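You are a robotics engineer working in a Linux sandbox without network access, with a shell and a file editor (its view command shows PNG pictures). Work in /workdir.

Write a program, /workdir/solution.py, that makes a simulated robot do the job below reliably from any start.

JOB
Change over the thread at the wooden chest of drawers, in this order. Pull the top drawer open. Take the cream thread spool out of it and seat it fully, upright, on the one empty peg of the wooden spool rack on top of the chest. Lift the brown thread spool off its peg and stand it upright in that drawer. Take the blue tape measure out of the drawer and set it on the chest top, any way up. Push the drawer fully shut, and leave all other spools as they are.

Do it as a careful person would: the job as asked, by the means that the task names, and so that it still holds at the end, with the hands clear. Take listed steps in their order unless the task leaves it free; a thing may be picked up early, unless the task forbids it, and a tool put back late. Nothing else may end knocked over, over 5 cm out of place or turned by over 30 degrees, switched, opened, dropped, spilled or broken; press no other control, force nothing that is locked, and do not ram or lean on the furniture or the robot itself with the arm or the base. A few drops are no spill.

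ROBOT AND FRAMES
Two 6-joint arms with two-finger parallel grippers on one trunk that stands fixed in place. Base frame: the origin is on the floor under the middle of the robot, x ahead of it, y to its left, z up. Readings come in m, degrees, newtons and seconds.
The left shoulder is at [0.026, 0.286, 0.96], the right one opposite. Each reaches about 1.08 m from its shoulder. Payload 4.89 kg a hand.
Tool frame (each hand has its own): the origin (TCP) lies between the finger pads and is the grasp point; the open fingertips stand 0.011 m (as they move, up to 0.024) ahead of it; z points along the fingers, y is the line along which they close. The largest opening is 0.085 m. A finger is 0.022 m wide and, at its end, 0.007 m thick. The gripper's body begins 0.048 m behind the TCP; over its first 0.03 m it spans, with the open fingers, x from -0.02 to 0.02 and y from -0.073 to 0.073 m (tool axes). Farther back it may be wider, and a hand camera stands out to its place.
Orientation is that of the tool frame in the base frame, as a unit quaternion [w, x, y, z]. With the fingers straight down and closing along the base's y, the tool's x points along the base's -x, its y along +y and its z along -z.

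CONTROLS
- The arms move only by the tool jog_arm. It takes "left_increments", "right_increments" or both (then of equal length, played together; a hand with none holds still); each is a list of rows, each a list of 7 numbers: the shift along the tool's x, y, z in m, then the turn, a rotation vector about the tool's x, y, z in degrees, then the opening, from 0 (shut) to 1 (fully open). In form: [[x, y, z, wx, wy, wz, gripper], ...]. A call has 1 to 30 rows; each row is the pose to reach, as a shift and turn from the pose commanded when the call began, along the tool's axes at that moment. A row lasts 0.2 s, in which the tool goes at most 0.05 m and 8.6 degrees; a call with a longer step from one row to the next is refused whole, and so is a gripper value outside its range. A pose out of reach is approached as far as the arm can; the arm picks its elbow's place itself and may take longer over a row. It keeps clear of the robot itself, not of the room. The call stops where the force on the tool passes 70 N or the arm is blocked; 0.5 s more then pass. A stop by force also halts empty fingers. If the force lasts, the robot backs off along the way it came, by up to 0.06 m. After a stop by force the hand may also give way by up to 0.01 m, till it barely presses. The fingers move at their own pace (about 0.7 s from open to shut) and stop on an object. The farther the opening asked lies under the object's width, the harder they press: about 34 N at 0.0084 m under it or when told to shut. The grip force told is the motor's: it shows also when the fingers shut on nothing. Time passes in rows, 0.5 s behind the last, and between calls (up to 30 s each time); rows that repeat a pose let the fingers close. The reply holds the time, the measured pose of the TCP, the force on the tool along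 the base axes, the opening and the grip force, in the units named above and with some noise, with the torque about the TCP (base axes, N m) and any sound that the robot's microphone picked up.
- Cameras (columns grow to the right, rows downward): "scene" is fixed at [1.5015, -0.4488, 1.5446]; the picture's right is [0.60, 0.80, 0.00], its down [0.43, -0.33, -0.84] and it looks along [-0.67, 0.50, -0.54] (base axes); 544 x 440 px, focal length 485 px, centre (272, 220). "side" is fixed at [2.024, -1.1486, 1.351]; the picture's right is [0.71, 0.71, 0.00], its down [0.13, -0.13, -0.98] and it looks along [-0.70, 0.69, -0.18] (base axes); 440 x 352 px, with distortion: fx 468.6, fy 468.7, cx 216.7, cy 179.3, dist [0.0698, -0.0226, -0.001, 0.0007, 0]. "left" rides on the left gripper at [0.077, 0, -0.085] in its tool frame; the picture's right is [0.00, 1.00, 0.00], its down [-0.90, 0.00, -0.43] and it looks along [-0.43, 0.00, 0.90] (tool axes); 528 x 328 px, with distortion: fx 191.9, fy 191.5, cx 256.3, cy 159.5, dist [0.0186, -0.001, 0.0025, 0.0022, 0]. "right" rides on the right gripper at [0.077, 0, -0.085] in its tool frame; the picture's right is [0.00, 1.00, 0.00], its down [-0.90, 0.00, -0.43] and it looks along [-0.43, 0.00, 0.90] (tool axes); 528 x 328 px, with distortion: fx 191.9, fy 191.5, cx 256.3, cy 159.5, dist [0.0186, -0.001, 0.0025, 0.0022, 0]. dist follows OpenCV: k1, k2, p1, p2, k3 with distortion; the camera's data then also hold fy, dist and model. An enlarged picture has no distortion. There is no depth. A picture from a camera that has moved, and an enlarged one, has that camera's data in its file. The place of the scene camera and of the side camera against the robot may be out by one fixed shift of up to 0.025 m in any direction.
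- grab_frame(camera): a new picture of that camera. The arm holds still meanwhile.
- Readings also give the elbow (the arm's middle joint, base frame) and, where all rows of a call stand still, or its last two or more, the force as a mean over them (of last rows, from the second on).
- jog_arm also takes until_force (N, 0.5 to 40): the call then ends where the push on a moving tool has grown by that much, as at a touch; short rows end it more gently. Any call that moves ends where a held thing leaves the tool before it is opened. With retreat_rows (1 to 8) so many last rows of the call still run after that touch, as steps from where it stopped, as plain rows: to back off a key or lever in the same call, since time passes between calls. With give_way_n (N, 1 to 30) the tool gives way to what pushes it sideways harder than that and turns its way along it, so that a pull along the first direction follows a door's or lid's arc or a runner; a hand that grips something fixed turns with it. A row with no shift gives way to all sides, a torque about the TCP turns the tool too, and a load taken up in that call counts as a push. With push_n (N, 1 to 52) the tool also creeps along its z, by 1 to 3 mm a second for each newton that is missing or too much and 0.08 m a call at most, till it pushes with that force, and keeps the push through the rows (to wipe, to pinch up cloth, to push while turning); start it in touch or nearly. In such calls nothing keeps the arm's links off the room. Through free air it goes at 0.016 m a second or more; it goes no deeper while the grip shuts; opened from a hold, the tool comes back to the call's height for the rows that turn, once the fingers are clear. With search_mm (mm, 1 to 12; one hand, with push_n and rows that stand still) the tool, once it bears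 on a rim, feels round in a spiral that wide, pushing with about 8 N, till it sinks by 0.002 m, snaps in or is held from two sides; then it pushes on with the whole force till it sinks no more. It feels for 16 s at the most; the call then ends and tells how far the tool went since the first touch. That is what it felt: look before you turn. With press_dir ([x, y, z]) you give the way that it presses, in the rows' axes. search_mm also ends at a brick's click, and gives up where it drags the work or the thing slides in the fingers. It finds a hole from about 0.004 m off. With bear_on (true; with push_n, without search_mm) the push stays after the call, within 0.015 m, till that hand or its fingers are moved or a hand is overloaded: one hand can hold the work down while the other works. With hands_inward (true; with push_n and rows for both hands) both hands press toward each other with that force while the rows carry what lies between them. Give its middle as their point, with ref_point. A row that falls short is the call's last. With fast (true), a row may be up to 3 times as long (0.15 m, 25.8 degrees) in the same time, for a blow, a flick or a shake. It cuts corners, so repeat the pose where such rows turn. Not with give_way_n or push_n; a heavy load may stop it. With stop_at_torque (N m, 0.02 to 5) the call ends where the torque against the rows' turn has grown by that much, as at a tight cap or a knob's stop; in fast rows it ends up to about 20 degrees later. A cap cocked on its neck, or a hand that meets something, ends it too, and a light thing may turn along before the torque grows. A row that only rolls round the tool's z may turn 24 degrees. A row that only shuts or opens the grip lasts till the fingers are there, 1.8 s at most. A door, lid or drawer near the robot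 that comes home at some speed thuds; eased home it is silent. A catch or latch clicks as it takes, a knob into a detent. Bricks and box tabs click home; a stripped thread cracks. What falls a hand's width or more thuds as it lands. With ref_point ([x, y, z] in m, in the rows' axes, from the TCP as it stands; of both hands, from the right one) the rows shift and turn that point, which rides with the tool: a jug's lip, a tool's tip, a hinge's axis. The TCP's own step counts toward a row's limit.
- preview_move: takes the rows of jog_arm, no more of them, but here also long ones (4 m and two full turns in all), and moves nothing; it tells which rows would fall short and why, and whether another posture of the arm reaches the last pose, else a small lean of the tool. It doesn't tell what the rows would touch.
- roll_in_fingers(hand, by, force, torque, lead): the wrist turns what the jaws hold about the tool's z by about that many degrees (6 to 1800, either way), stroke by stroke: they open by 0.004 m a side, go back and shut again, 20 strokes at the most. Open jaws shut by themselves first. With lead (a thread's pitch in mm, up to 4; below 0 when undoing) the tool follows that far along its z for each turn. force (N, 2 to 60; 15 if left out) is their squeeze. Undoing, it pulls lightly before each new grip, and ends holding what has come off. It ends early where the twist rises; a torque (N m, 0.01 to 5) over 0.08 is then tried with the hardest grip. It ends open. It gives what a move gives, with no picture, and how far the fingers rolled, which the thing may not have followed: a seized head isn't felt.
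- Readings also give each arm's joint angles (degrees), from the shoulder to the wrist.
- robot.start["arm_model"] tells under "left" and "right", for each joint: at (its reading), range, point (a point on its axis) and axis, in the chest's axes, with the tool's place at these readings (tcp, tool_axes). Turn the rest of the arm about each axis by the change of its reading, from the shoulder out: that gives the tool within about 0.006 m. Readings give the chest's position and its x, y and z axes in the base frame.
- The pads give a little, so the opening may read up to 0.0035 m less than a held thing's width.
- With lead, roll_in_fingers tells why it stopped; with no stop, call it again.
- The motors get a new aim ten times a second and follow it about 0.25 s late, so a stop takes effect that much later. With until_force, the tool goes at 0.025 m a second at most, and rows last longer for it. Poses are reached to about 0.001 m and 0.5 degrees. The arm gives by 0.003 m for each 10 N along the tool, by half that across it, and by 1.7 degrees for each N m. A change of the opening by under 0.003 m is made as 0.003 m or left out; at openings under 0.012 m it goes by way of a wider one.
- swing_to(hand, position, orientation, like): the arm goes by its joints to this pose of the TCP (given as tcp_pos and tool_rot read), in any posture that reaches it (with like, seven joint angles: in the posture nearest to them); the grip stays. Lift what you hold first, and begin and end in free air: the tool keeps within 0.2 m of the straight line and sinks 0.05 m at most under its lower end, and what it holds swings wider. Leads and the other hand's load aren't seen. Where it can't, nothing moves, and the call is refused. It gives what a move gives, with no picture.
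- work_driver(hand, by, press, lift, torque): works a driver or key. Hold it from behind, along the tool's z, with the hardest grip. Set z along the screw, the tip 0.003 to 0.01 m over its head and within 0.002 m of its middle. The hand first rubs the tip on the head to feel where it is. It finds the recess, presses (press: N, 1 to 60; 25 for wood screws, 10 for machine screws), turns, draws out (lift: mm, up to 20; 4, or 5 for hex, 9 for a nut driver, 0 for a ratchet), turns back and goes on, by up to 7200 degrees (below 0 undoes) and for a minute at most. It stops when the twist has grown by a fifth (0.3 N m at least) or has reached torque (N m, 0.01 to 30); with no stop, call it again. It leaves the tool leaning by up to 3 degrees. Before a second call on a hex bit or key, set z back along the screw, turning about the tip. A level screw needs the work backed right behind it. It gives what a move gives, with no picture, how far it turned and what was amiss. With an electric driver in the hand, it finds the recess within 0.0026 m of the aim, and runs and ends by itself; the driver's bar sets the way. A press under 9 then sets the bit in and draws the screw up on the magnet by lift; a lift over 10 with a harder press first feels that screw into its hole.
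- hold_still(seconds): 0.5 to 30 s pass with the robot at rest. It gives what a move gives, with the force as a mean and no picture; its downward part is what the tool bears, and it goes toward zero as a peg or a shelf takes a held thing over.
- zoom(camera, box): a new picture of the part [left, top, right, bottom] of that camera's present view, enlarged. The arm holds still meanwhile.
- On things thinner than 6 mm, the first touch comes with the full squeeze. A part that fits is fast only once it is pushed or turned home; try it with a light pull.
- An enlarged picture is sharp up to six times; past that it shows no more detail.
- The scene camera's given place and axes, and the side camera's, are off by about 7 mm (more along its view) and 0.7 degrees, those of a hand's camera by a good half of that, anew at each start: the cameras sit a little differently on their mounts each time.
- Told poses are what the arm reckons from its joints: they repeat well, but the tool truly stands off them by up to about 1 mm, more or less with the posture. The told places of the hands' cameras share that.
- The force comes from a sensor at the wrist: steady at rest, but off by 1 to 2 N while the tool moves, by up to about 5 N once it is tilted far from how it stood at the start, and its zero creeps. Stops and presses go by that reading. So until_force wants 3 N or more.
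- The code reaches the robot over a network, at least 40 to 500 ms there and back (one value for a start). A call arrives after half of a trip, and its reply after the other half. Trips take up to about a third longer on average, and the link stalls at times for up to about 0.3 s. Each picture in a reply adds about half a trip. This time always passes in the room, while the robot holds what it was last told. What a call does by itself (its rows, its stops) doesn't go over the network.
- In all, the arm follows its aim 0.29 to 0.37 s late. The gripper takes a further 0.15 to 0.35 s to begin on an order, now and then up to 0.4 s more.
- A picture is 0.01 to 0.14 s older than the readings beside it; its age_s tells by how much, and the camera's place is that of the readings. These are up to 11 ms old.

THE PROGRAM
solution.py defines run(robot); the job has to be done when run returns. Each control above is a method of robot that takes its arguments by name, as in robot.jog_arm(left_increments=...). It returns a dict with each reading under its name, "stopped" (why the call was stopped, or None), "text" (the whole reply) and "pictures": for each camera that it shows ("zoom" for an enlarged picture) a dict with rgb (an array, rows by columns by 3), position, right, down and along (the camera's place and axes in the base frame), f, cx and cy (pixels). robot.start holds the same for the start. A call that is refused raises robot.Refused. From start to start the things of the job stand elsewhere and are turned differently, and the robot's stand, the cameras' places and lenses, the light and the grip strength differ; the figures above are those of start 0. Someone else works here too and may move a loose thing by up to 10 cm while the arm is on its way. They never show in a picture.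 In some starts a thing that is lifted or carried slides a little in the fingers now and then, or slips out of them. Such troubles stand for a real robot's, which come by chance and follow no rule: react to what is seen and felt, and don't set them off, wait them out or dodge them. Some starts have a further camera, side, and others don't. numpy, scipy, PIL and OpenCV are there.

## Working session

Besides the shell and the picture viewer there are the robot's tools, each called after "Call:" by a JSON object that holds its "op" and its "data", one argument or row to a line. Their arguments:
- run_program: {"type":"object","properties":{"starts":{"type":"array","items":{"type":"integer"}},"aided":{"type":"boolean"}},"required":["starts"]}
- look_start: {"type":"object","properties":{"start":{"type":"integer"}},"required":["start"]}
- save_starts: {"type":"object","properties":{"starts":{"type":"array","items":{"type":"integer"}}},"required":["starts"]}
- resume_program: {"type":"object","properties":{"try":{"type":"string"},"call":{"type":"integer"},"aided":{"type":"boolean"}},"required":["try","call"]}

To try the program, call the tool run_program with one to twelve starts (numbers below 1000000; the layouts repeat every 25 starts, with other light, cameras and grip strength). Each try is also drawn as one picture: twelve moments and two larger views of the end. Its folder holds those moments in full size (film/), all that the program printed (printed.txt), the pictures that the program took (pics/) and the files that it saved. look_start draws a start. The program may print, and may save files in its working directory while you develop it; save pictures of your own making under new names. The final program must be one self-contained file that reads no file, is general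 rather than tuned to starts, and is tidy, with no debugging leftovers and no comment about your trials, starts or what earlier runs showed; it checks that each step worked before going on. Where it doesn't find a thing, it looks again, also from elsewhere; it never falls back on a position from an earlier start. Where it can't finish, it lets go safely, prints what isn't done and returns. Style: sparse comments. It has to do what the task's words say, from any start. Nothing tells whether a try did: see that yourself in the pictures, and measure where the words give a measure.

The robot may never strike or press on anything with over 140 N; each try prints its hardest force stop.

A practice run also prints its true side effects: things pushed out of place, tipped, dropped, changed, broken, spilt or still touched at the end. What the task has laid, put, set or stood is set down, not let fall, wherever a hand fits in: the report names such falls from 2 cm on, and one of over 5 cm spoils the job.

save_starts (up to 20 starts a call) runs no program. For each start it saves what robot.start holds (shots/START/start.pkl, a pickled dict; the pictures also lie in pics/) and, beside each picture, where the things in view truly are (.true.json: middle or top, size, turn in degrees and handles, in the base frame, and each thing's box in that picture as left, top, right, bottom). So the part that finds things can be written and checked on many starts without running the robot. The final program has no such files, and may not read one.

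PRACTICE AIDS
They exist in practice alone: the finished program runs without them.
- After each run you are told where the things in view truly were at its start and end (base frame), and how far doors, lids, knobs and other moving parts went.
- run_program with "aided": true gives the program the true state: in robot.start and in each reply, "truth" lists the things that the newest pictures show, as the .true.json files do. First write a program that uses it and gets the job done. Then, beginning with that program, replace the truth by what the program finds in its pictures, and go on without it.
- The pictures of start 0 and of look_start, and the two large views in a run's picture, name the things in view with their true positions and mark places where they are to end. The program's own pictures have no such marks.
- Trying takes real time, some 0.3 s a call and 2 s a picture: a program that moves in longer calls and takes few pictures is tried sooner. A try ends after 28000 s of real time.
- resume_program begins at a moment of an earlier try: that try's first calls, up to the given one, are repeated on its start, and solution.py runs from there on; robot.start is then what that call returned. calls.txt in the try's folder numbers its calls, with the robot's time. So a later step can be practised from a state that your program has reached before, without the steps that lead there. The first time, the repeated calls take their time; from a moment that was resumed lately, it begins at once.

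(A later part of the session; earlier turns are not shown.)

```bash
cd /workdir && cat src/d_chest.py src/e_things.py
```

```text
class Frame:
    """A place and a turn on the floor."""

    def __init__(self, x, y, yaw):
        self.origin, self.yaw = np.array([x, y, 0.0]), yaw
        self.axes = rotm(UP * yaw)

    def at(self, *pts):
        return self.origin + np.asarray(pts[0] if len(pts) == 1 else pts, float) @ self.axes.T

    def local(self, pts):
        return (np.asarray(pts) - self.origin) @ self.axes

    def area(self, half, z, u=0.0, v=0.0):
        return Area(self.at(u, v, 0) * (1, 1, 0) + UP * z, half, self.yaw)


class Area:
    """A level rectangle."""

    def __init__(self, middle, half, yaw=0.0):
        self.middle, self.half, self.yaw = np.array(middle, float), np.ones(2) * half, yaw
        self.frame, self.z = Frame(*middle[:2], yaw), middle[2]

    def raised(self, rise, margin=0.0):
        return Area(self.middle + UP * rise, np.maximum(self.half + margin, 0), self.yaw)

    def grid(self, step):
        counts = np.ceil(self.half / step - 0.01)
        u, v = (np.clip(np.arange(-n, n + 1) * step, -h, h) for n, h in zip(counts, self.half))
        return self.frame.at(np.stack([*np.meshgrid(u, v), np.full((len(v), len(u)), self.z)], -1))

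    def points(self, step):
        return self.grid(step).reshape(-1, 3)

    def covers(self, pts):
        return np.all(np.abs(self.frame.local(pts)[..., :2]) < self.half, axis=-1)


def warmth_and_light(rgb):
    log = np.log(cv2.GaussianBlur(rgb.astype(np.float32), (0, 0), 0.7) + 12)
    return np.dstack([log[..., 0] - log[..., 2], log[..., 1]])


def wood_level(feature):
    """The warmth that parts wood from wall and floor."""
    warmth = feature[..., 0][feature[..., 1] > np.percentile(feature[..., 1], 40)]
    scaled = np.clip(warmth * 170 + 20, 0, 255).astype(np.uint8)
    return (cv2.threshold(scaled, 0, 255, cv2.THRESH_OTSU)[0] - 20) / 170


def search_chest(view, near=None):
    """Places for the chest, best first, at which wood ends along the rim of its top and fills its body."""
    feature = warmth_and_light(view.rgb)
    other = ((feature[..., 0] < wood_level(feature)) & (feature[..., 1] > 4.0)).astype(np.float32)
    if near is None:
        middle, reach, yaws = view.hit(view.size / 2, UP * TOP_Z), 0.6, np.radians(np.arange(0, 180, 2.5))
    else:
        middle, reach, yaws = near.origin, 0.12, near.yaw + np.radians(np.arange(-8, 9))
    step, n = 0.0125, round(reach / 0.0125)
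    nu, nv = np.round(TOP_HALF / step).astype(int)

    def around(image, du=0, dv=0):
        row, col = image.shape[0] // 2 + dv, image.shape[1] // 2 + du
        return image[row - n:row + n + 1, col - n:col + n + 1]

    found = []
    for yaw in yaws:
        grid = Frame(*middle[:2], yaw).area(TOP_HALF + reach + step, TOP_Z).grid(step)
        flat, seen = view.sample(grid, feature / np.float32([0.2, 0.4])), view.sees(grid)
        beyond, score = view.sample(grid, other) * seen, 0
        for axis, box, du, dv in ((1, (1, 2 * nv - 1), nu, 0), (0, (2 * nu - 1, 1), 0, nv)):
            rise = np.clip(np.roll(flat, -1, axis) - np.roll(flat, 1, axis), -1, 1).sum(-1) * seen
            for sign in (-1, 1):
                edge = around(cv2.blur(-sign * rise, box), sign * du, sign * dv)
                free = around(cv2.blur(np.roll(beyond, -sign, axis), box), sign * du, sign * dv)
                score += np.sqrt(np.maximum(edge, 0)) * (1 + free ** 2)
        for drop in (0, 0.25, 0.5):
            cut = grid - UP * drop
            foreign = np.where(view.sees(cut), view.sample(cut, other), np.float32(0.05))
            score *= np.exp(-2 * around(cv2.blur(foreign, (2 * nu - 3, 2 * nv - 3))))
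        row, col = np.unravel_index(score.argmax(), score.shape)
        chest = Frame(*around(grid)[row, col, :2], yaw)
        facing_away = chest.local(np.zeros(3))[1] > 0
        found.append((score.max(), Frame(*chest.origin[:2], yaw + math.pi * facing_away)))
    return sorted(found, key=lambda f: -f[0])


def fit_chest(chest, views, reach):
    """Refines the chest's place on the rim of its top; also tells how many points of the rim agree."""
    rim, out = [], []
    for axis, sign in itertools.product((0, 1), (-1, 1)):
        for t in np.arange(-TOP_HALF[1 - axis] + 0.03, TOP_HALF[1 - axis] - 0.02, 0.015):
            p = np.array([t, t, TOP_Z])
            p[axis] = sign * TOP_HALF[axis]
            rim.append(p)
            out.append(np.eye(3)[axis] * sign)
    rim, out = np.array(rim), np.array(out)
    features, misses = [warmth_and_light(view.rgb) for view in views], []
    for span in (reach, reach / 2, 0.006):
        offsets = np.arange(-span - 0.004, span + 0.0041, 0.0005)
        found, index = [], []
        for view, feature in zip(views, features):
            lines = chest.at(rim[:, None] + offsets[:, None] * out[:, None])
            along = np.cross(UP, out) @ chest.axes.T
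            f = np.mean([view.sample(lines + d * along[:, None], feature) for d in (-0.005, 0, 0.005)], 0)
            drop = np.maximum((f[:, :-6] - f[:, 6:]) / (0.2, 0.4), 0).sum(-1)
            peak = drop.argmax(1)
            good = view.sees(lines).all(1) & (drop.max(1) > 0.2) & (f[..., 1].min(1) > f[:, 0, 1] - 1.3)
            good &= f[:, 0, 0] > np.percentile(feature[..., 0], 95) - 0.45
            found.append(lines[np.arange(len(rim)), peak + 3][good])
            index.append(np.flatnonzero(good))
        found, index = np.concatenate(found), np.concatenate(index)
        start = np.array([*chest.origin[:2], chest.yaw])

        def misfit(x):
            return np.r_[dot(Frame(*x).local(found) - rim[index], out[index]), (x - start) * 0.05]

        fit = least_squares(misfit, start, loss="cauchy", f_scale=span / 5)
        chest, misses = Frame(*fit.x), np.abs(fit.fun[:-3])
    return chest, [int(np.sum((misses < 0.003) & (out[index, axis] != 0))) for axis in (0, 1)]


def find_discs(view, area):
    """The middles of the white spool ends that show in this area."""
    span = np.linalg.norm(area.middle - view.origin) / view.focal[0]
    step = float(np.clip(span * 0.8, 0.0006, 0.001))
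    grid = area.grid(step)
    pale = cv2.GaussianBlur(view.rgb.astype(np.float32), (0, 0), max(0.4 * step / span, 0.3)).min(2)
    flat = view.sample(grid, pale)
    n = round(0.018 / step)
    radius = np.hypot(*np.mgrid[-n:n + 1, -n:n + 1]) * step

    def ring(image, low, high):
        kernel = ((radius >= low) & (radius <= high)).astype(np.float32)
        return cv2.filter2D(image, -1, kernel / kernel.sum())

    white = ring(flat, 0.0065, 0.0115)
    rough = np.sqrt(np.maximum(ring(flat * flat, 0.0065, 0.0115) - white ** 2, 0))
    score = (white - ring(flat, 0, 0.003) - 2 * rough) / (white + 10)
    score *= white > 0.97 * ring(flat, 0.0155, 0.018)
    peaks = (score > 0.1) & (score == cv2.dilate(score, np.ones((n, n)))) & (white > 0.45 * np.percentile(pale, 99))
    middles = [centre_bore(view, pale, point) for point in grid[peaks & view.shows(grid)]]
    return np.reshape([middle for middle in middles if middle is not None], (-1, 3))


def centre_bore(view, pale, middle):
    """Centres a point on the bore in a spool's upper end; None if there is no bore."""
    turn = np.arange(32) * math.pi / 16
    spokes = np.c_[np.cos(turn), np.sin(turn), 0 * turn]
    radii = np.arange(0.0005, 0.0105, 0.0001)
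    for _ in range(3):
        pts = middle + spokes[:, None] * radii[:, None]
        if not view.sees(pts).all():
            return None
        level = view.sample(pts, pale)
        white, dark = np.median(level[:, -25:]), level[:, :35].min(1, keepdims=True)
        if np.median(dark) > 0.85 * white or np.percentile(level[:, -25:], 8) < 0.75 * white:
            return None
        share = np.clip((white - level) / np.maximum(white - dark, 1), 0, 1)
        share[np.arange(len(radii)) < level[:, :35].argmin(1)[:, None]] = 1
        edge = radii[0] + np.clip((share - 0.25) / 0.5, 0, 1).sum(1) * 0.0001
        middle = middle + 2 * np.mean(edge[:, None] * spokes, 0)
    colour = view.sample(middle + 0.009 * spokes).mean(0)
    return middle if 0.002 < edge.mean() < 0.0058 and edge.std() < 0.0009 and np.ptp(colour) < 0.32 * colour.max() else None


def fit_rack(tops, prior_yaw):
    """The rack's frame from the tops of the spools on it; None if they don't stand like that."""
    tops, best = tops * (1, 1, 0), (4, None)
    for a, b in itertools.combinations(tops, 2):
        if abs(np.linalg.norm(b - a) - 0.104) > 0.008:
            continue
        yaw = prior_yaw + (math.atan2(*(b - a)[1::-1]) - prior_yaw) % math.pi - math.pi / 2
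        for peg in PEGS:
            frame = Frame(*((a + b) / 2 - rotm(UP * yaw) @ peg)[:2], yaw)
            miss = np.linalg.norm(tops[:, None] - frame.at(PEGS), axis=2).min(0)
            votes = np.sum(np.maximum(1 - (miss / 0.014) ** 2, 0))
            if votes > best[0]:
                best = (votes, frame)
    return best[1] and settle_rack(best[1], tops)


def pegs_under(rack, tops):
    """The peg that each of these tops stands on, or -1."""
    miss = np.linalg.norm((tops[:, None] - rack.at(PEGS))[..., :2], axis=2)
    return np.where(miss.min(1) < 0.013, miss.argmin(1), -1)


def settle_rack(rack, tops):
    pegs, start = pegs_under(rack, tops), np.array([*rack.origin[:2], rack.yaw])

    def misfit(x):
        return np.r_[(Frame(*x).at(PEGS[pegs]) - tops)[pegs >= 0, :2].ravel(), (x - start) * 0.01]

    return Frame(*least_squares(misfit, start, loss="soft_l1", f_scale=0.0007).x)


def calibrate(views, rack):
    """The shift and turn of the hand's camera that make its views of the rack's spools agree; None if none does."""
    z, seen = RACK_Z + SPOOL_H, []
    for view in views:
        tops = find_discs(view, rack.area(np.add(RACK_HALF, 0.02), z))
        pegs = pegs_under(rack, tops)
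        if np.sum(pegs >= 0) >= 5:
            seen.append((view, view.project(tops[pegs >= 0]), pegs[pegs >= 0]))
    if len(seen) < 3:
        return None

    def misses(x):
        places, slack = Frame(*x[6:9]).at(PEGS + UP * z), x[9:].reshape(-1, 3)
        return np.concatenate([(view.moved(x[:3], x[3:6]).hit(px, UP * z - s) + s - places[pegs])[:, :2].ravel()
                               for (view, px, pegs), s in zip(seen, slack)])

    def misfit(x):
        return np.r_[2.5 * np.arcsinh(misses(x) / 0.0005), x[:3] / 0.004, x[3:6] / 0.005, x[9:] / 0.0006]

    x = least_squares(misfit, np.r_[np.zeros(6), rack.origin[:2], rack.yaw, np.zeros(3 * len(seen))], x_scale=0.01).x
    return x[:6] if np.percentile(np.abs(misses(x)), 90) < 0.001 and np.abs(x[9:]).max() < 0.003 else None


def attitudes(headings, leans):
    return np.array([tool_axes(heading, math.radians(lean)) for heading in headings for lean in leans])


class Thing:
    """A loose thing: the middle of its foot, its length, width and height, and its turn unless it stands round."""

    def __init__(self, foot, size=UPRIGHT, yaw=None, colour=None):
        self.foot, self.size, self.yaw, self.colour = np.array(foot, float), np.array(size), yaw, colour
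        self.middle, self.top = self.foot + UP * size[2] / 2, self.foot + UP * size[2]
        self.lying, self.flat = yaw is not None and colour is not None, size[2] < size[1]

    def same(self, other):
        return other is not None and np.linalg.norm(self.foot - other.foot) < 0.015

    def turn_from(self, other):
        period = math.pi / (2 if self.size[:2].min() > SPOOL_H else 1)
        return 0.0 if self.yaw is None else (self.yaw - other.yaw + period / 2) % period - period / 2

    def turned(self, turn):
        return Thing(self.foot, self.size, self.yaw + turn, self.colour)

    def halfway_to(self, other):
        yaw = self.yaw and self.yaw + other.turn_from(self) / 2
        return Thing((self.foot + other.foot) / 2, self.size, yaw, self.colour)

    def holds(self):
        """Grips that keep it the same way up, each with the attitudes of the hand that take it so."""
        if self.yaw is None:
            turns, ways = np.radians(np.arange(0, 360, 5)), [(0.013, 0.005, 0, 0), (0.007, 0.012, 0, 1.5)]
        elif self.lying:
            skews = [skew for skew in range(0, 360, 15) if skew % 180 not in (30, 45, 135, 150)]
            turns, ways = np.array([self.yaw]), [(0.0145, 0.0165, skew, 0) for skew in skews]
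        elif self.flat:
            turns, ways = self.yaw + HALF_TURNS, [(0.0145, 0.0165, skew, 0) for skew in (0, 90)]
        else:
            turns, ways = self.yaw + HALF_TURNS, [(0.028, 0, 0, 0), (0.033, 0.004, 90, 0)]
            ways += [(0.018, ahead, skew, 130 * ahead) for ahead in (0.008, 0.018) for skew in (0, -15, 15)]
        grips = [Grip(self, lean, *way) for way in ways for lean in LEANS[::1 if self.yaw is None else 2]]
        return [(grip, grip.attitudes(turns)) for grip in grips]

    def raising_holds(self, yaws=None):
        """Grips on a spool lying at these turns that stand it up with a quarter turn of the hand."""
        raised, yaws = Thing(self.foot, colour=self.colour), np.array([self.yaw]) if yaws is None else yaws
        return [(Grip(raised, way * lean, 0.02, 0.0175), attitudes(yaws + way * math.pi / 2, [way * (lean - 90)]))
                for lean in range(35, 70, 5) for way in (1, -1) if way * lean in LEANS]

    def add_to(self, solids):
        if self.yaw is None:
            solids.post(self.foot, self.size[0] / 2, self.size[2])
        else:
            solids.box(self.middle, self.size / 2, self.yaw)


class Grip:
    """How a thing sits in a leaning hand: held so far under its top and ahead of the TCP, and turned by the skew."""

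    def __init__(self, thing, lean, depth, ahead, skew=0.0, cost=0.0):
        self.thing, self.lean, self.skew = thing, lean, math.radians(skew)
        rot = self.attitudes(np.zeros(1))[0]
        across = np.abs(rot[:2, 1]) + 1e-6
        self.width = min(thing.size[:2] @ across, *((thing.size[:2] + 0.03 * across[::-1]) / across))
        self.cost = cost + 0.04 * abs(lean - 12) + 1.5 * abs(math.sin(2 * self.skew)) + 60 * self.width
        self.opening = min(self.width + (0.0095 if self.width < 0.03 else 0.015), FULL_GAP)
        self.middle = np.array([0, 0, ahead]) - rot[2] * (thing.size[2] / 2 - depth)
        radius = min(thing.size) / 2
        spans = [np.linspace(-1, 1, 3) * (s / 2 - radius) for s in thing.size]
        pts = np.unique(np.array(list(itertools.product(*spans))).round(4), axis=0)
        self.balls = np.c_[self.middle + pts @ rot, np.full(len(pts), radius * 1.2)]

    def attitudes(self, yaws):
        return attitudes(yaws + self.skew, [self.lean])

    def tcp(self, middle, rot):
        return np.asarray(middle) - rot @ self.middle

    def standing(self, foot, rot):
        return self.tcp(foot + UP * self.thing.size[2] / 2, rot)

    def left_at(self, foot, rot):
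        yaw = None if self.thing.yaw is None else math.atan2(rot[0, 1], -rot[1, 1]) - self.skew
        return Thing(foot, self.thing.size, yaw, self.thing.colour)


def side_colour(views, top):
    """The colour of a spool's thread as a share of the white of its end; None if no view shows its side."""
    samples = []
    for view in views:
        sight = view.origin - top
        toward, slope = unit(sight * (1, 1, 0)), sight[2] / max(np.hypot(*sight[:2]), 1e-6)
        across = np.cross(UP, toward)
        depths = np.arange(0.004, 0.0125, 0.001) * slope
        depths = depths[(depths > 0.006) & (depths < 0.034)]
        pts = np.array([top + toward * (SPOOL_R - 0.002) + across * d - UP * depth
                        for depth in depths for d in (-0.004, 0, 0.004)])
        if len(pts) and view.sees(np.r_[pts, [top]], 3).all():
            white = view.sample(top + 0.009 * np.array([across, -across, toward, -toward])).mean(0)
            samples.extend((view.sample(pts) / np.maximum(white, 1))[view.shows(pts)])
    return np.median(samples, 0) if samples else None


def unlike(colour, wanted):
    """How far colours are from the wanted one; the shade counts less than the hue."""
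    if colour is None:
        return math.inf
    d = np.log(colour + 0.05) - np.log(np.array(wanted) + 0.05)
    shade = d.mean(-1)
    return np.hypot(np.linalg.norm(d - shade[..., None], axis=-1), 0.5 * shade)


def find_spools(views, level):
    """The upright spools and reels on a level, each with the height that the crossing of its views gives."""
    groups = []
    for view in views:
        for point in find_discs(view, level.raised((SPOOL_H + REEL_H) / 2)):
            group = next((g for g in groups if np.linalg.norm(g[0][0] - point) < 0.018), None)
            if group is None:
                groups.append(group := [])
            group.append((point, unit(point - view.origin)))
    spools = []
    for group in groups:
        squares = [np.eye(3) - np.outer(ray, ray) for _, ray in group] + [np.outer(UP, UP) * 1e-3]
        points = [point for point, _ in group] + [level.middle + UP * REEL_H]
        top = np.linalg.solve(sum(squares), sum(s @ p for s, p in zip(squares, points)))
        spools.append(Thing([*top[:2], level.z], (*UPRIGHT[:2], top[2] - level.z), colour=side_colour(views, top)))
    return spools


def polish(cost, x, reach):
    simplex = x + np.r_[np.zeros((1, 3)), np.diag([1, 1, 30]) * reach]
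    return minimize(cost, x, method="Nelder-Mead", options={"initial_simplex": simplex, "maxfev": 60}).x


def thread_map(view, colour):
    """How unlike this thread each pixel is."""
    rgb = cv2.GaussianBlur(view.rgb.astype(np.float32), (0, 0), 0.8) / view.tint
    white = np.percentile(rgb[view.clear > 0, 0], 75) / 0.8
    return np.where(view.clear > 0, np.minimum(unlike(rgb / white, colour), 0.6), math.nan).astype(np.float32)


def thread_edges(view, image, middle, yaw):
    """How plainly the thread ends at the two sides and the two rims of a spool that lies here."""
    axis = np.array([-math.sin(yaw), math.cos(yaw), 0])
    side = unit(np.cross(axis, view.origin - middle))
    front = np.cross(side, axis)
    along, turn = np.linspace(-0.02, 0.02, 7)[:, None], np.linspace(-0.8, 0.8, 7)[:, None]
    arc = SPOOL_R * (np.cos(turn) * front + np.sin(turn) * side)
    pts = middle + np.array([[along * axis + s * side * (SPOOL_R - 0.001 + d) for s in (-1, 1)]
                             + [arc + s * axis * (SPOOL_H / 2 - 0.0035 + d) for s in (-1, 1)] for d in (-0.0025, 0.0025)])
    inner, outer = np.where(view.sees(pts), view.sample(pts, image), math.nan)
    return outer - inner


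def find_lying(views, level, colour):
    """The spool of this colour that lies on its side on a level, or None."""
    step, images = 0.002, [thread_map(view, colour) for view in views]
    grid = level.raised(1.3 * SPOOL_R, 0.02).grid(step)
    flats = np.array([np.where(view.sees(grid), view.sample(grid, image), math.nan) for view, image in zip(views, images)])
    flat = (np.nansum(flats, 0) + 0.003) / (np.isfinite(flats).sum(0) + 0.01)
    v, u = np.mgrid[-18:19, -18:19] * step
    starts = []
    for yaw in np.arange(16) * math.pi / 16:
        across, along = u * math.cos(yaw) + v * math.sin(yaw), v * math.cos(yaw) - u * math.sin(yaw)
        means = []
        for a, b, half_a, half_b in ((0, 0, 19, 9), (0, 21, 19, 3), (0, -21, 19, 3), (31, 0, 4, 9), (-31, 0, 4, 9)):
            kernel = (np.abs(along * 1000 - a) <= half_a) & (np.abs(across * 1000 - b) <= half_b)
            means.append(cv2.filter2D(flat, -1, kernel / kernel.sum()))
        score = np.min(means[1:], 0) - 1.3 * means[0]
        starts.append((score.max(), np.r_[grid.reshape(-1, 3)[score.argmax(), :2], level.yaw + yaw]))

    def edges(x):
        middle = np.r_[x[:2], level.z + SPOOL_R]
        steps = np.concatenate([thread_edges(view, image, middle, x[2]) for view, image in zip(views, images)], 1)
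        return np.nansum(steps, 1) / np.maximum(np.isfinite(steps).sum(1), 7)

    fits = [polish(lambda x: -edges(x).sum(), x, 0.003) for _, x in sorted(starts, key=lambda s: -s[0])[:4]]
    x = max(fits, key=lambda x: edges(x).min())
    dbg("lyingfit", max(s[0] for s in starts), x, edges(x))
    return Thing([*x[:2], level.z], LYING, x[2], colour) if edges(x).min() > 0.04 else None


def tape_case(flat):
    """Points on the tape measure's case, round above and squarer below, and its size."""
    turn = np.arange(16) * math.pi / 8
    circle = np.c_[np.cos(turn), np.sin(turn)]
    corners = [(s * 0.0205, -0.018) + circle[8:] * 0.016 for s in (-1, 1)]
    layers = [(np.concatenate([circle * 0.034, *corners]), 0.015), (circle * 0.024, 0.018)]
    pts = np.concatenate([np.insert(profile, 1, s * side, 1) for profile, side in layers for s in (-1, 1)])
    order = [0, 2, 1] if flat else [0, 1, 2]
    size = np.array(TAPE_SIZE)[order]
    return pts[:, order] + UP * size[2] / 2, size


def dark_blue_patch(view, level):
    """The middle of the largest dark patch with blue in it that lies over a level."""
    rgb = cv2.GaussianBlur(view.rgb.astype(np.float32), (0, 0), 0.8)
    grid = level.grid(0.01)
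    shown = view.shows(grid)
    if shown.sum() < 20:
        return None
    blue = (rgb[..., 2] > 1.15 * rgb[..., 0] + 5) & (rgb[..., 2] > 1.1 * rgb[..., 1])
    limit = 0.5 * np.percentile(view.sample(grid, rgb)[shown, 0], 60)
    dark = (rgb[..., 0] < np.minimum(limit, 1.45 * rgb[..., 1] + 5)) | blue
    n = max(int(0.008 * view.focal[0] / max(view.origin[2] - level.z, 0.1)), 3)
    dark = cv2.morphologyEx(dark.astype(np.uint8) * view.clear, cv2.MORPH_OPEN, np.ones((n, n)))
    best = (0.0007, None)
    for contour in cv2.findContours(dark, cv2.RETR_EXTERNAL, cv2.CHAIN_APPROX_NONE)[0]:
        flat = view.hit(contour[:, 0], level.middle + UP * TAPE_SIZE[2] / 2)
        inside = cv2.drawContours(np.zeros_like(dark), [contour], 0, 1, -1) > 0
        area = cv2.contourArea(flat[:, :2].astype(np.float32))
        if best[0] < area < 0.01 and level.covers(flat.mean(0)) and blue[inside].mean() > 0.02:
            best = (area, flat.mean(0))
    return best[1]


def outline_contrast(view, light, pts, step):
    """How much darker it is just inside the outline of these points than just outside."""
    hull = cv2.convexHull(view.project(pts).astype(np.float32))[:, 0]
    ring = np.r_[hull, hull[:1]]
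    along = np.r_[0, np.cumsum(np.linalg.norm(np.diff(ring, axis=0), axis=1))]
    px = np.column_stack([np.interp(np.linspace(0, along[-1], 61), along, axis) for axis in ring.T])
    middles, outward = (px[1:] + px[:-1]) / 2, unit(np.diff(px, axis=0))[:, ::-1] * (step, -step)
    outer, inner = (cv2.remap(light, (middles + s * outward)[None].astype(np.float32), None, cv2.INTER_LINEAR,
                              borderValue=math.nan)[0] for s in (1, -1))
    contrast = np.clip(outer - inner, -0.2, 0.5)
    return np.nansum(contrast) / max(np.isfinite(contrast).sum(), 42)


def find_tape(views, level, postures=(False, True)):
    """The tape measure, on its edge or flat, from the fit of its case to the edges in the views."""
    patches = [(view, dark_blue_patch(view, level)) for view in views]
    patches = [(view, middle) for view, middle in patches if middle is not None]
    if not patches:
        return None
    guess = np.median([middle for _, middle in patches], 0)

    def cost(blur, shape):
        layers = []
        for view, _ in patches:
            sigma = max(blur * view.focal[0] / np.linalg.norm(view.origin - guess), 0.6)
            light = cv2.GaussianBlur(np.log(view.rgb[..., 0].astype(np.float32) + 12), (0, 0), sigma)
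            layers.append((view, np.where(view.clear > 0, light, np.float32(math.nan)), 1.5 * sigma))
        return lambda x: -np.mean([outline_contrast(view, light, Frame(*x).at(shape + UP * level.z), step)
                                   for view, light, step in layers])

    fits = []
    for flat in postures:
        shape, size = tape_case(flat)
        rough, fine = cost(0.003, shape), cost(0.001, shape)
        places = guess[:2] + np.array(list(itertools.product(np.arange(-3, 4) * 0.007, repeat=2)))
        starts = [min(((*place, yaw) for place in places), key=rough)
                  for yaw in np.arange(0, math.pi * (1 + flat), math.pi / (4 if flat else 12))]
        for start in sorted(starts, key=rough)[:5]:
            x = polish(fine, polish(rough, start, 0.004), 0.0015)
            fits.append((-fine(x), Thing([*x[:2], level.z], size, x[2])))
    contrast, tape = max(fits, key=lambda fit: fit[0])
    dbg("tapefit", [round(fit[0], 2) for fit in fits], tape)
    return tape if contrast > 0.2 else None


def wood_tint(views, top):
    """The camera's colour cast, from how it shows the chest's top."""
    pts = top.points(0.02)
    return np.median(np.concatenate([view.sample(pts)[view.shows(pts)] for view in views]), 0) / WOOD / 255


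def bare_spots(views, top):
    """Points of the chest's top, each with the radius of bare wood round it."""
    step = 0.005
    grid = top.grid(step)
    votes = np.zeros(grid.shape[:2])
    for view in views:
        log = view.sample(grid, np.log(cv2.GaussianBlur(view.rgb.astype(np.float32), (0, 0), 1.0) + 12))
        shown = view.shows(grid)
        if shown.any():
            d = log - np.median(log[shown], 0)
            bare = (np.abs(d[..., 0] - d[..., 1]) < 0.14) & (np.abs(d[..., 1] - d[..., 2]) < 0.2) & (d[..., 1] > -0.5)
            votes += shown * np.where(bare, 1, -1)
    free = cv2.medianBlur((votes > 0).astype(np.uint8), 3)
    room = cv2.distanceTransform(np.pad(free, 1), cv2.DIST_L2, 5)[1:-1, 1:-1] * step - step
    return grid[::2, ::2].reshape(-1, 3), room[::2, ::2].ravel()


def knob_offset(view, chest, knob):
    """How far along the front the metal knob lies from where it is expected; None if none is there."""
    span = np.arange(-0.04, 0.0401, 0.001)
    across, upward = np.meshgrid(span, span)
    rising = unit(np.cross(chest.axes[:, 0], knob - view.origin))
    grid = knob + across[..., None] * chest.axes[:, 0] + upward[..., None] * rising
    warmth, shown = view.sample(grid, warmth_and_light(view.rgb))[..., 0], view.shows(grid)
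    metal = (warmth < np.median(warmth[shown]) - 0.15) & shown & (np.hypot(across, upward) < 0.03)
    return across[metal].mean() if 300 < metal.sum() < 1600 else None
```

```bash
cd /workdir && cat src/f_arm.py src/z_debug.py; cat lg.sh
```

```text
class Link:
    """The robot with its latest readings."""

    def __init__(self, robot):
        self.robot, self.readings = robot, dict(robot.start)

    def call(self, control, **arguments):
        try:
            reply = getattr(self.robot, control)(**arguments)
        except self.robot.Refused as refusal:
            raise Trouble(f"{control} was refused: {refusal}") from None
        self.readings.update(reply)
        return reply

    def picture(self, camera, box=None):
        if box is None:
            return View(self.call("grab_frame", camera=camera)["pictures"][camera])
        return View(self.call("zoom", camera=camera, box=box)["pictures"]["zoom"])


class Arm:
    def __init__(self, link, name):
        self.link, self.name, self.other = link, name, None
        self.kin = Kinematics(link.readings["arm_model"][name], np.array(link.readings["chest position"]))
        self.home = self.pos, self.rot
        hand = hand_balls(FULL_GAP)[FINGER_BALLS::3]
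        links, radii = arm_balls(self.kin.solve(*self.home)[1], self.rot[None])
        self.parked = np.r_[self.pos + hand[:, :3] @ self.rot.T, links[0]], np.r_[hand[:, 3] + 0.015, radii]
        self.lens = View(link.readings["pictures"][name])
        self.mount = self.rot.T @ (self.lens.origin - self.pos), self.rot.T @ self.lens.axes
        self.eye_error, self.tint = None, np.ones(3)
        self.opening, self.load, self.start = FULL_GAP, NO_LOAD, self.pos

    def read(self, key):
        return np.array(self.link.readings[f"{self.name}_{key}"], float)

    @property
    def pos(self):
        return self.read("tcp_pos")

    @property
    def rot(self):
        return Rotation.from_quat(np.roll(self.read("tool_rot"), -1)).as_matrix()

    @property
    def gap(self):
        return float(self.read("finger_gap"))

    @property
    def drift(self):
        """The last hand's breadth of its latest move."""
        way = self.pos - self.start
        return unit(way) * min(np.linalg.norm(way), 0.12)

    @property
    def joints(self):
        return np.radians(self.read("joint angles"))[Kinematics.JOINTS]

    def clearance(self, pos, rot, solids, gap, load=NO_LOAD):
        """The room to spare in each pose, against the solids, the robot itself and the limits of the joints."""
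        pos = np.atleast_2d(pos)
        rot = np.broadcast_to(rot, (len(pos), 3, 3))
        _, chain, margin = self.kin.solve(pos, rot)
        room = np.minimum((margin - 0.08) * 0.3, 0.05)
        ok = room > -0.02
        if ok.any():
            balls = np.r_[hand_balls(gap), load]
            hand = pos[ok, None] + balls[:, :3] @ np.swapaxes(rot[ok], 1, 2)
            links, radii = arm_balls(chain[ok], rot[ok])
            spare = np.clip(-balls[:, 2] * 0.05, 0, 0.008)
            other, other_radii = self.other.parked
            room[ok] = np.min([
                room[ok],
                (solids.distance(hand) - balls[:, 3] - spare).min(1),
                (solids.distance(links[:, 2:]) - radii[2:] - 0.015).min(1),
                2 * (ball_gap(hand[:, FINGER_BALLS:], balls[FINGER_BALLS:, 3], links[:, :17], radii[:17]) - 0.028),
                ball_gap(np.concatenate([hand[:, ::7], links], 1), np.r_[balls[::7, 3], radii],
                         other[None], other_radii) - 0.05], 0)
        return room

    def effort(self, pos, rot):
        return np.linalg.norm((self.kin.solve(pos, rot)[0] - self.joints) * JOINT_WEIGHTS, axis=1)

    def jog(self, shifts, turns, **options):
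        rows = [[*shift, *turn, self.opening / FULL_GAP] for shift, turn in zip(shifts.tolist(), turns.tolist())]
        self.start = self.pos
        stopped = self.link.call("jog_arm", **{f"{self.name}_increments": rows}, **options)["stopped"]
        dbg(" jog", self.name, len(rows), self.pos, self.read("contact_force"), self.gap, options, stopped)
        if stopped and not ("until_force" in options and "as was asked" in stopped):
            raise Trouble(f"the {self.name} arm was stopped: {stopped}")
        return bool(stopped)

    def follow(self, pos, rot, step, **options):
        """Plays a path, easing in and out; tells whether a touch ended it."""
        turns = Rotation.from_matrix(rot)
        lengths = np.maximum(np.linalg.norm(np.diff(pos, axis=0), axis=1) / step,
                             (turns[:-1].inv() * turns[1:]).magnitude() / math.radians(7))
        along = np.r_[0, np.cumsum(lengths + 1e-6)]
        pieces = math.ceil(along[-1] / 23)
        count = math.ceil(along[-1] / pieces) + 2
        speed = np.minimum(np.minimum(np.arange(count) + 1, count - np.arange(count)), 3)
        for piece in range(pieces):
            marks = np.minimum((piece + np.cumsum(speed) / speed.sum()) / pieces * along[-1], along[-1])
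            places = np.column_stack([np.interp(marks, along, axis) for axis in np.transpose(pos)])
            attitudes = Slerp(along, turns)(marks).as_matrix()
            if self.jog((places - self.pos) @ self.rot, np.degrees(rotv(self.rot.T @ attitudes)), **options):
                return True
            if np.linalg.norm(places[-1] - self.pos) > 0.02:
                raise Trouble(f"the {self.name} arm fell short of its way")
        return False

    def line(self, pos, rot=None, step=0.02, **options):
        rot = self.rot if rot is None else rot
        return self.follow(np.array([self.pos, pos]), np.array([self.rot, rot]), step, **options)

    def fingers(self, gap):
        if abs(gap - self.opening) > 0.002:
            self.opening = min(gap, FULL_GAP)
            self.jog(np.zeros((1, 3)), np.zeros((1, 3)))

    def feel_in(self, way):
        """Feels round till the held thing finds its hole, and pushes it home."""
        rows = [[0] * 6 + [self.opening / FULL_GAP]] * 10
        self.link.call("jog_arm", **{f"{self.name}_increments": rows}, push_n=6, search_mm=4,
                       press_dir=(way @ self.rot).tolist())
        dbg("feel", self.link.readings["text"])

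    def route(self, pos, rot, solids):
        """Poses along a clear way, found on a small roadmap in joint space."""
        gap = max(self.gap, self.opening)
        ends = np.array([self.joints, self.kin.solve(pos, rot)[0][0]])
        end_pos, end_rot = self.kin.forward(ends)
        end_room = self.clearance(end_pos, end_rot, solids, gap, self.load)

        def poses_and_spare(q):
            p, r = self.kin.forward(q)
            away = np.linalg.norm(p[:, None] - end_pos, axis=2)
            need = np.minimum((end_room - 0.003 + 0.1 * np.maximum(away - 0.03, 0)).min(1), 0.025)
            return p, r, self.clearance(p, r, solids, gap, self.load) - need

        def leg(a, b):
            return poses_and_spare(np.linspace(a, b, int(np.abs((b - a) * JOINT_WEIGHTS).sum() / 0.02) + 2))

        chance = np.random.default_rng(0)
        lifts = [p + UP * rise + unit((self.kin.foot - p) * (1, 1, 0)) * back
                 for p in end_pos for rise in (0.05, 0.12, 0.22) for back in (0, 0.08)]
        lifted, _, margin = self.kin.solve(np.array(lifts), np.repeat(end_rot, 6, 0))
        known = np.r_[ends, lifted[margin > 0.1], [self.kin.q0]]
        mix = chance.dirichlet(np.full(len(known), 0.2), 80) @ known + chance.normal(0, 0.12, (80, 6)) / JOINT_WEIGHTS
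        nodes = np.r_[known[2:], np.clip(mix, *self.kin.limits.T)]
        nodes = np.r_[ends, nodes[poses_and_spare(nodes)[2] > 0.005][:45]]
        cost = np.linalg.norm((nodes[:, None] - nodes) * JOINT_WEIGHTS, axis=2) + 0.1
        ways, queue = {}, [(0, 0, 0, 0)]
        while queue and 1 not in ways:
            _, spent, node, parent = heapq.heappop(queue)
            if node in ways:
                continue
            way = leg(nodes[parent], nodes[node])
            if node == 0 or way[2].min() >= 0:
                ways[node] = ways.get(parent, []) + [way[:2]] * (node > 0)
                for k in set(range(len(nodes))) - set(ways):
                    heapq.heappush(queue, (spent + cost[node, k] + cost[k, 1], spent + cost[node, k], k, node))
        if 1 not in ways:
            raise Trouble(f"no clear way for the {self.name} arm")
        dbg(" route", self.name, len(ways[1]), end_room)
        return [np.concatenate(part) for part in zip(*ways[1])]

    def travel(self, pos, rot, solids):
        if np.linalg.norm(pos - self.pos) > 0.003 or np.linalg.norm(rotv(rot @ self.rot.T)) > 0.03:
            self.follow(*self.route(pos, rot, solids), 0.035 if len(self.load) else 0.045)
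        if np.linalg.norm(pos - self.pos) > 0.004 or np.linalg.norm(rotv(rot @ self.rot.T)) > 0.02:
            self.line(pos, rot)

    def corrected(self, view):
        if self.eye_error is not None and not view.corrected:
            view = view.moved(self.eye_error[:3], self.eye_error[3:])
            view.corrected = True
        return view

    def look(self, points=None):
        """A picture from the hand's camera, enlarged on these points, with the hand and its load masked."""
        lens, box = copy.copy(self.lens), None
        lens.origin, lens.axes = self.pos + self.rot @ self.mount[0], self.rot @ self.mount[1]
        if points is not None:
            px = np.clip(lens.project(points), 0, lens.size)
            half = lens.size * np.clip(np.max(np.ptp(px, axis=0) / lens.size), 0.2, 1) / 2
            middle = np.clip((px.min(0) + px.max(0)) / 2, half, lens.size - half)
            box = np.r_[middle - half, middle + half].round().astype(int).tolist()
        view = self.link.picture(self.name, box)
        view.origin, view.axes, view.tint = lens.origin, lens.axes, self.tint
        view, balls = self.corrected(view), np.r_[hand_balls(self.gap)[:-2], self.load]
        view.hide(self.pos + balls[:, :3] @ self.rot.T, balls[:, 3] + 0.003)
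        dbg("view", view, self)
        return view


import pickle, time, traceback
np.set_printoptions(precision=4, suppress=True, linewidth=220)
_LOG = open("log.txt", "w"); _VIEWS = []; _JOB = [None]; _T0 = time.time()
def _fmt(a):
    if isinstance(a, Frame): return f"F({a.origin[0]:.4f},{a.origin[1]:.4f},{math.degrees(a.yaw):.2f})"
    if isinstance(a, Thing): return f"T({a.foot},h{a.size[2]:.4f}" + (f",yaw{math.degrees(a.yaw):.1f}" if a.yaw is not None else "") + (f",c{np.round(a.colour,2)}" if a.colour is not None else "") + ")"
    if isinstance(a, dict) and a and isinstance(next(iter(a.values())), Thing): return "".join(f"\n    {k}: {_fmt(v)}" for k, v in a.items())
    if isinstance(a, list) and a and isinstance(a[0], Thing): return "".join(f"\n    {_fmt(v)}" for v in a)
    if isinstance(a, tuple): return " ".join(map(_fmt, a))
    if isinstance(a, float): return f"{a:.4f}"
    return str(a)
def dbg(*a):
    if a[0] == "view":
        view, arm = a[1:]
        _VIEWS.append(dict(view=view.__dict__, arm=arm.name, pos=arm.pos, rot=arm.rot, gap=arm.gap, truth=arm.link.readings.get("truth"), eye=arm.eye_error, out=_JOB[0].out))
        a = (" view", len(_VIEWS) - 1, round(view.focal[0]))
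    r = _JOB[0].link.readings if _JOB[0] else {}
    print(f"[{_N[0]} {r.get('clock', 0):.0f} {time.time() - _T0:.0f}]", *map(_fmt, a), file=_LOG, flush=True)
_N = [0]
_init, _call, _run = Job.__init__, Link.call, run
_FAULTS = []
def _new_init(self, robot):
    _init(self, robot); _JOB[0] = self
    for key, faults in FAULTS:
        if np.allclose(key, np.r_[robot.start["left_tcp_pos"], robot.start["right_tcp_pos"]], atol=2e-4): _FAULTS.extend(faults)
def _new_call(self, control, **k):
    _N[0] += 1
    return _call(self, control, **k)
_bring, _lower = Handler.bring, Handler.lower
def _what(job):
    t = job.held.thing
    return "tape" if t.colour is None and t.yaw is not None else "cream" if t.colour is not None and t.colour[1] > 0.4 else "brown"
def _new_bring(self, goal):
    if _FAULTS and _FAULTS[0][0] == _what(self):
        _, u, v, z = _FAULTS.pop(0)
        arm = self.arm; spot = self.chest.at(u, v, z); solids = self.solids()
        rot = attitudes(np.radians(np.arange(0, 360, 10)), [self.held.lean]); pos = self.held.standing(spot, rot)
        score = merit(arm.clearance(pos, rot, solids, 0.06)) - arm.effort(pos, rot)
        arm.travel(pos[score.argmax()], rot[score.argmax()], solids)
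        arm.line(arm.pos, rotm(arm.rot[:, 1] * 0.3) @ arm.rot)
        was = arm.opening; arm.fingers(self.held.opening); arm.fingers(was)
        dbg("INJECTED drop", spot); raise Trouble("injected drop")
    return _bring(self, goal)
def _new_lower(self, spot, rot, stages):
    if _FAULTS and _FAULTS[0][0] == "peg" and len(stages) > 1:
        spot = spot + self.chest.axes @ np.array([*_FAULTS.pop(0)[1:], 0]); dbg("INJECTED offset")
    return _lower(self, spot, rot, stages)
Job.__init__, Link.call, Handler.bring, Handler.lower = _new_init, _new_call, _new_bring, _new_lower
def run(robot):
    try:
        _run(robot)
    except Exception:
        print(traceback.format_exc()[-900:]); print(traceback.format_exc(), file=_LOG, flush=True)
    finally:
        pickle.dump(_VIEWS, open("views.pkl", "wb"))
#!/bin/bash
grep -vE " view | route | jog |vantage|tapefit|^    [0-9]:" runs/$1/log.txt | cut -c1-${2:-170}
```

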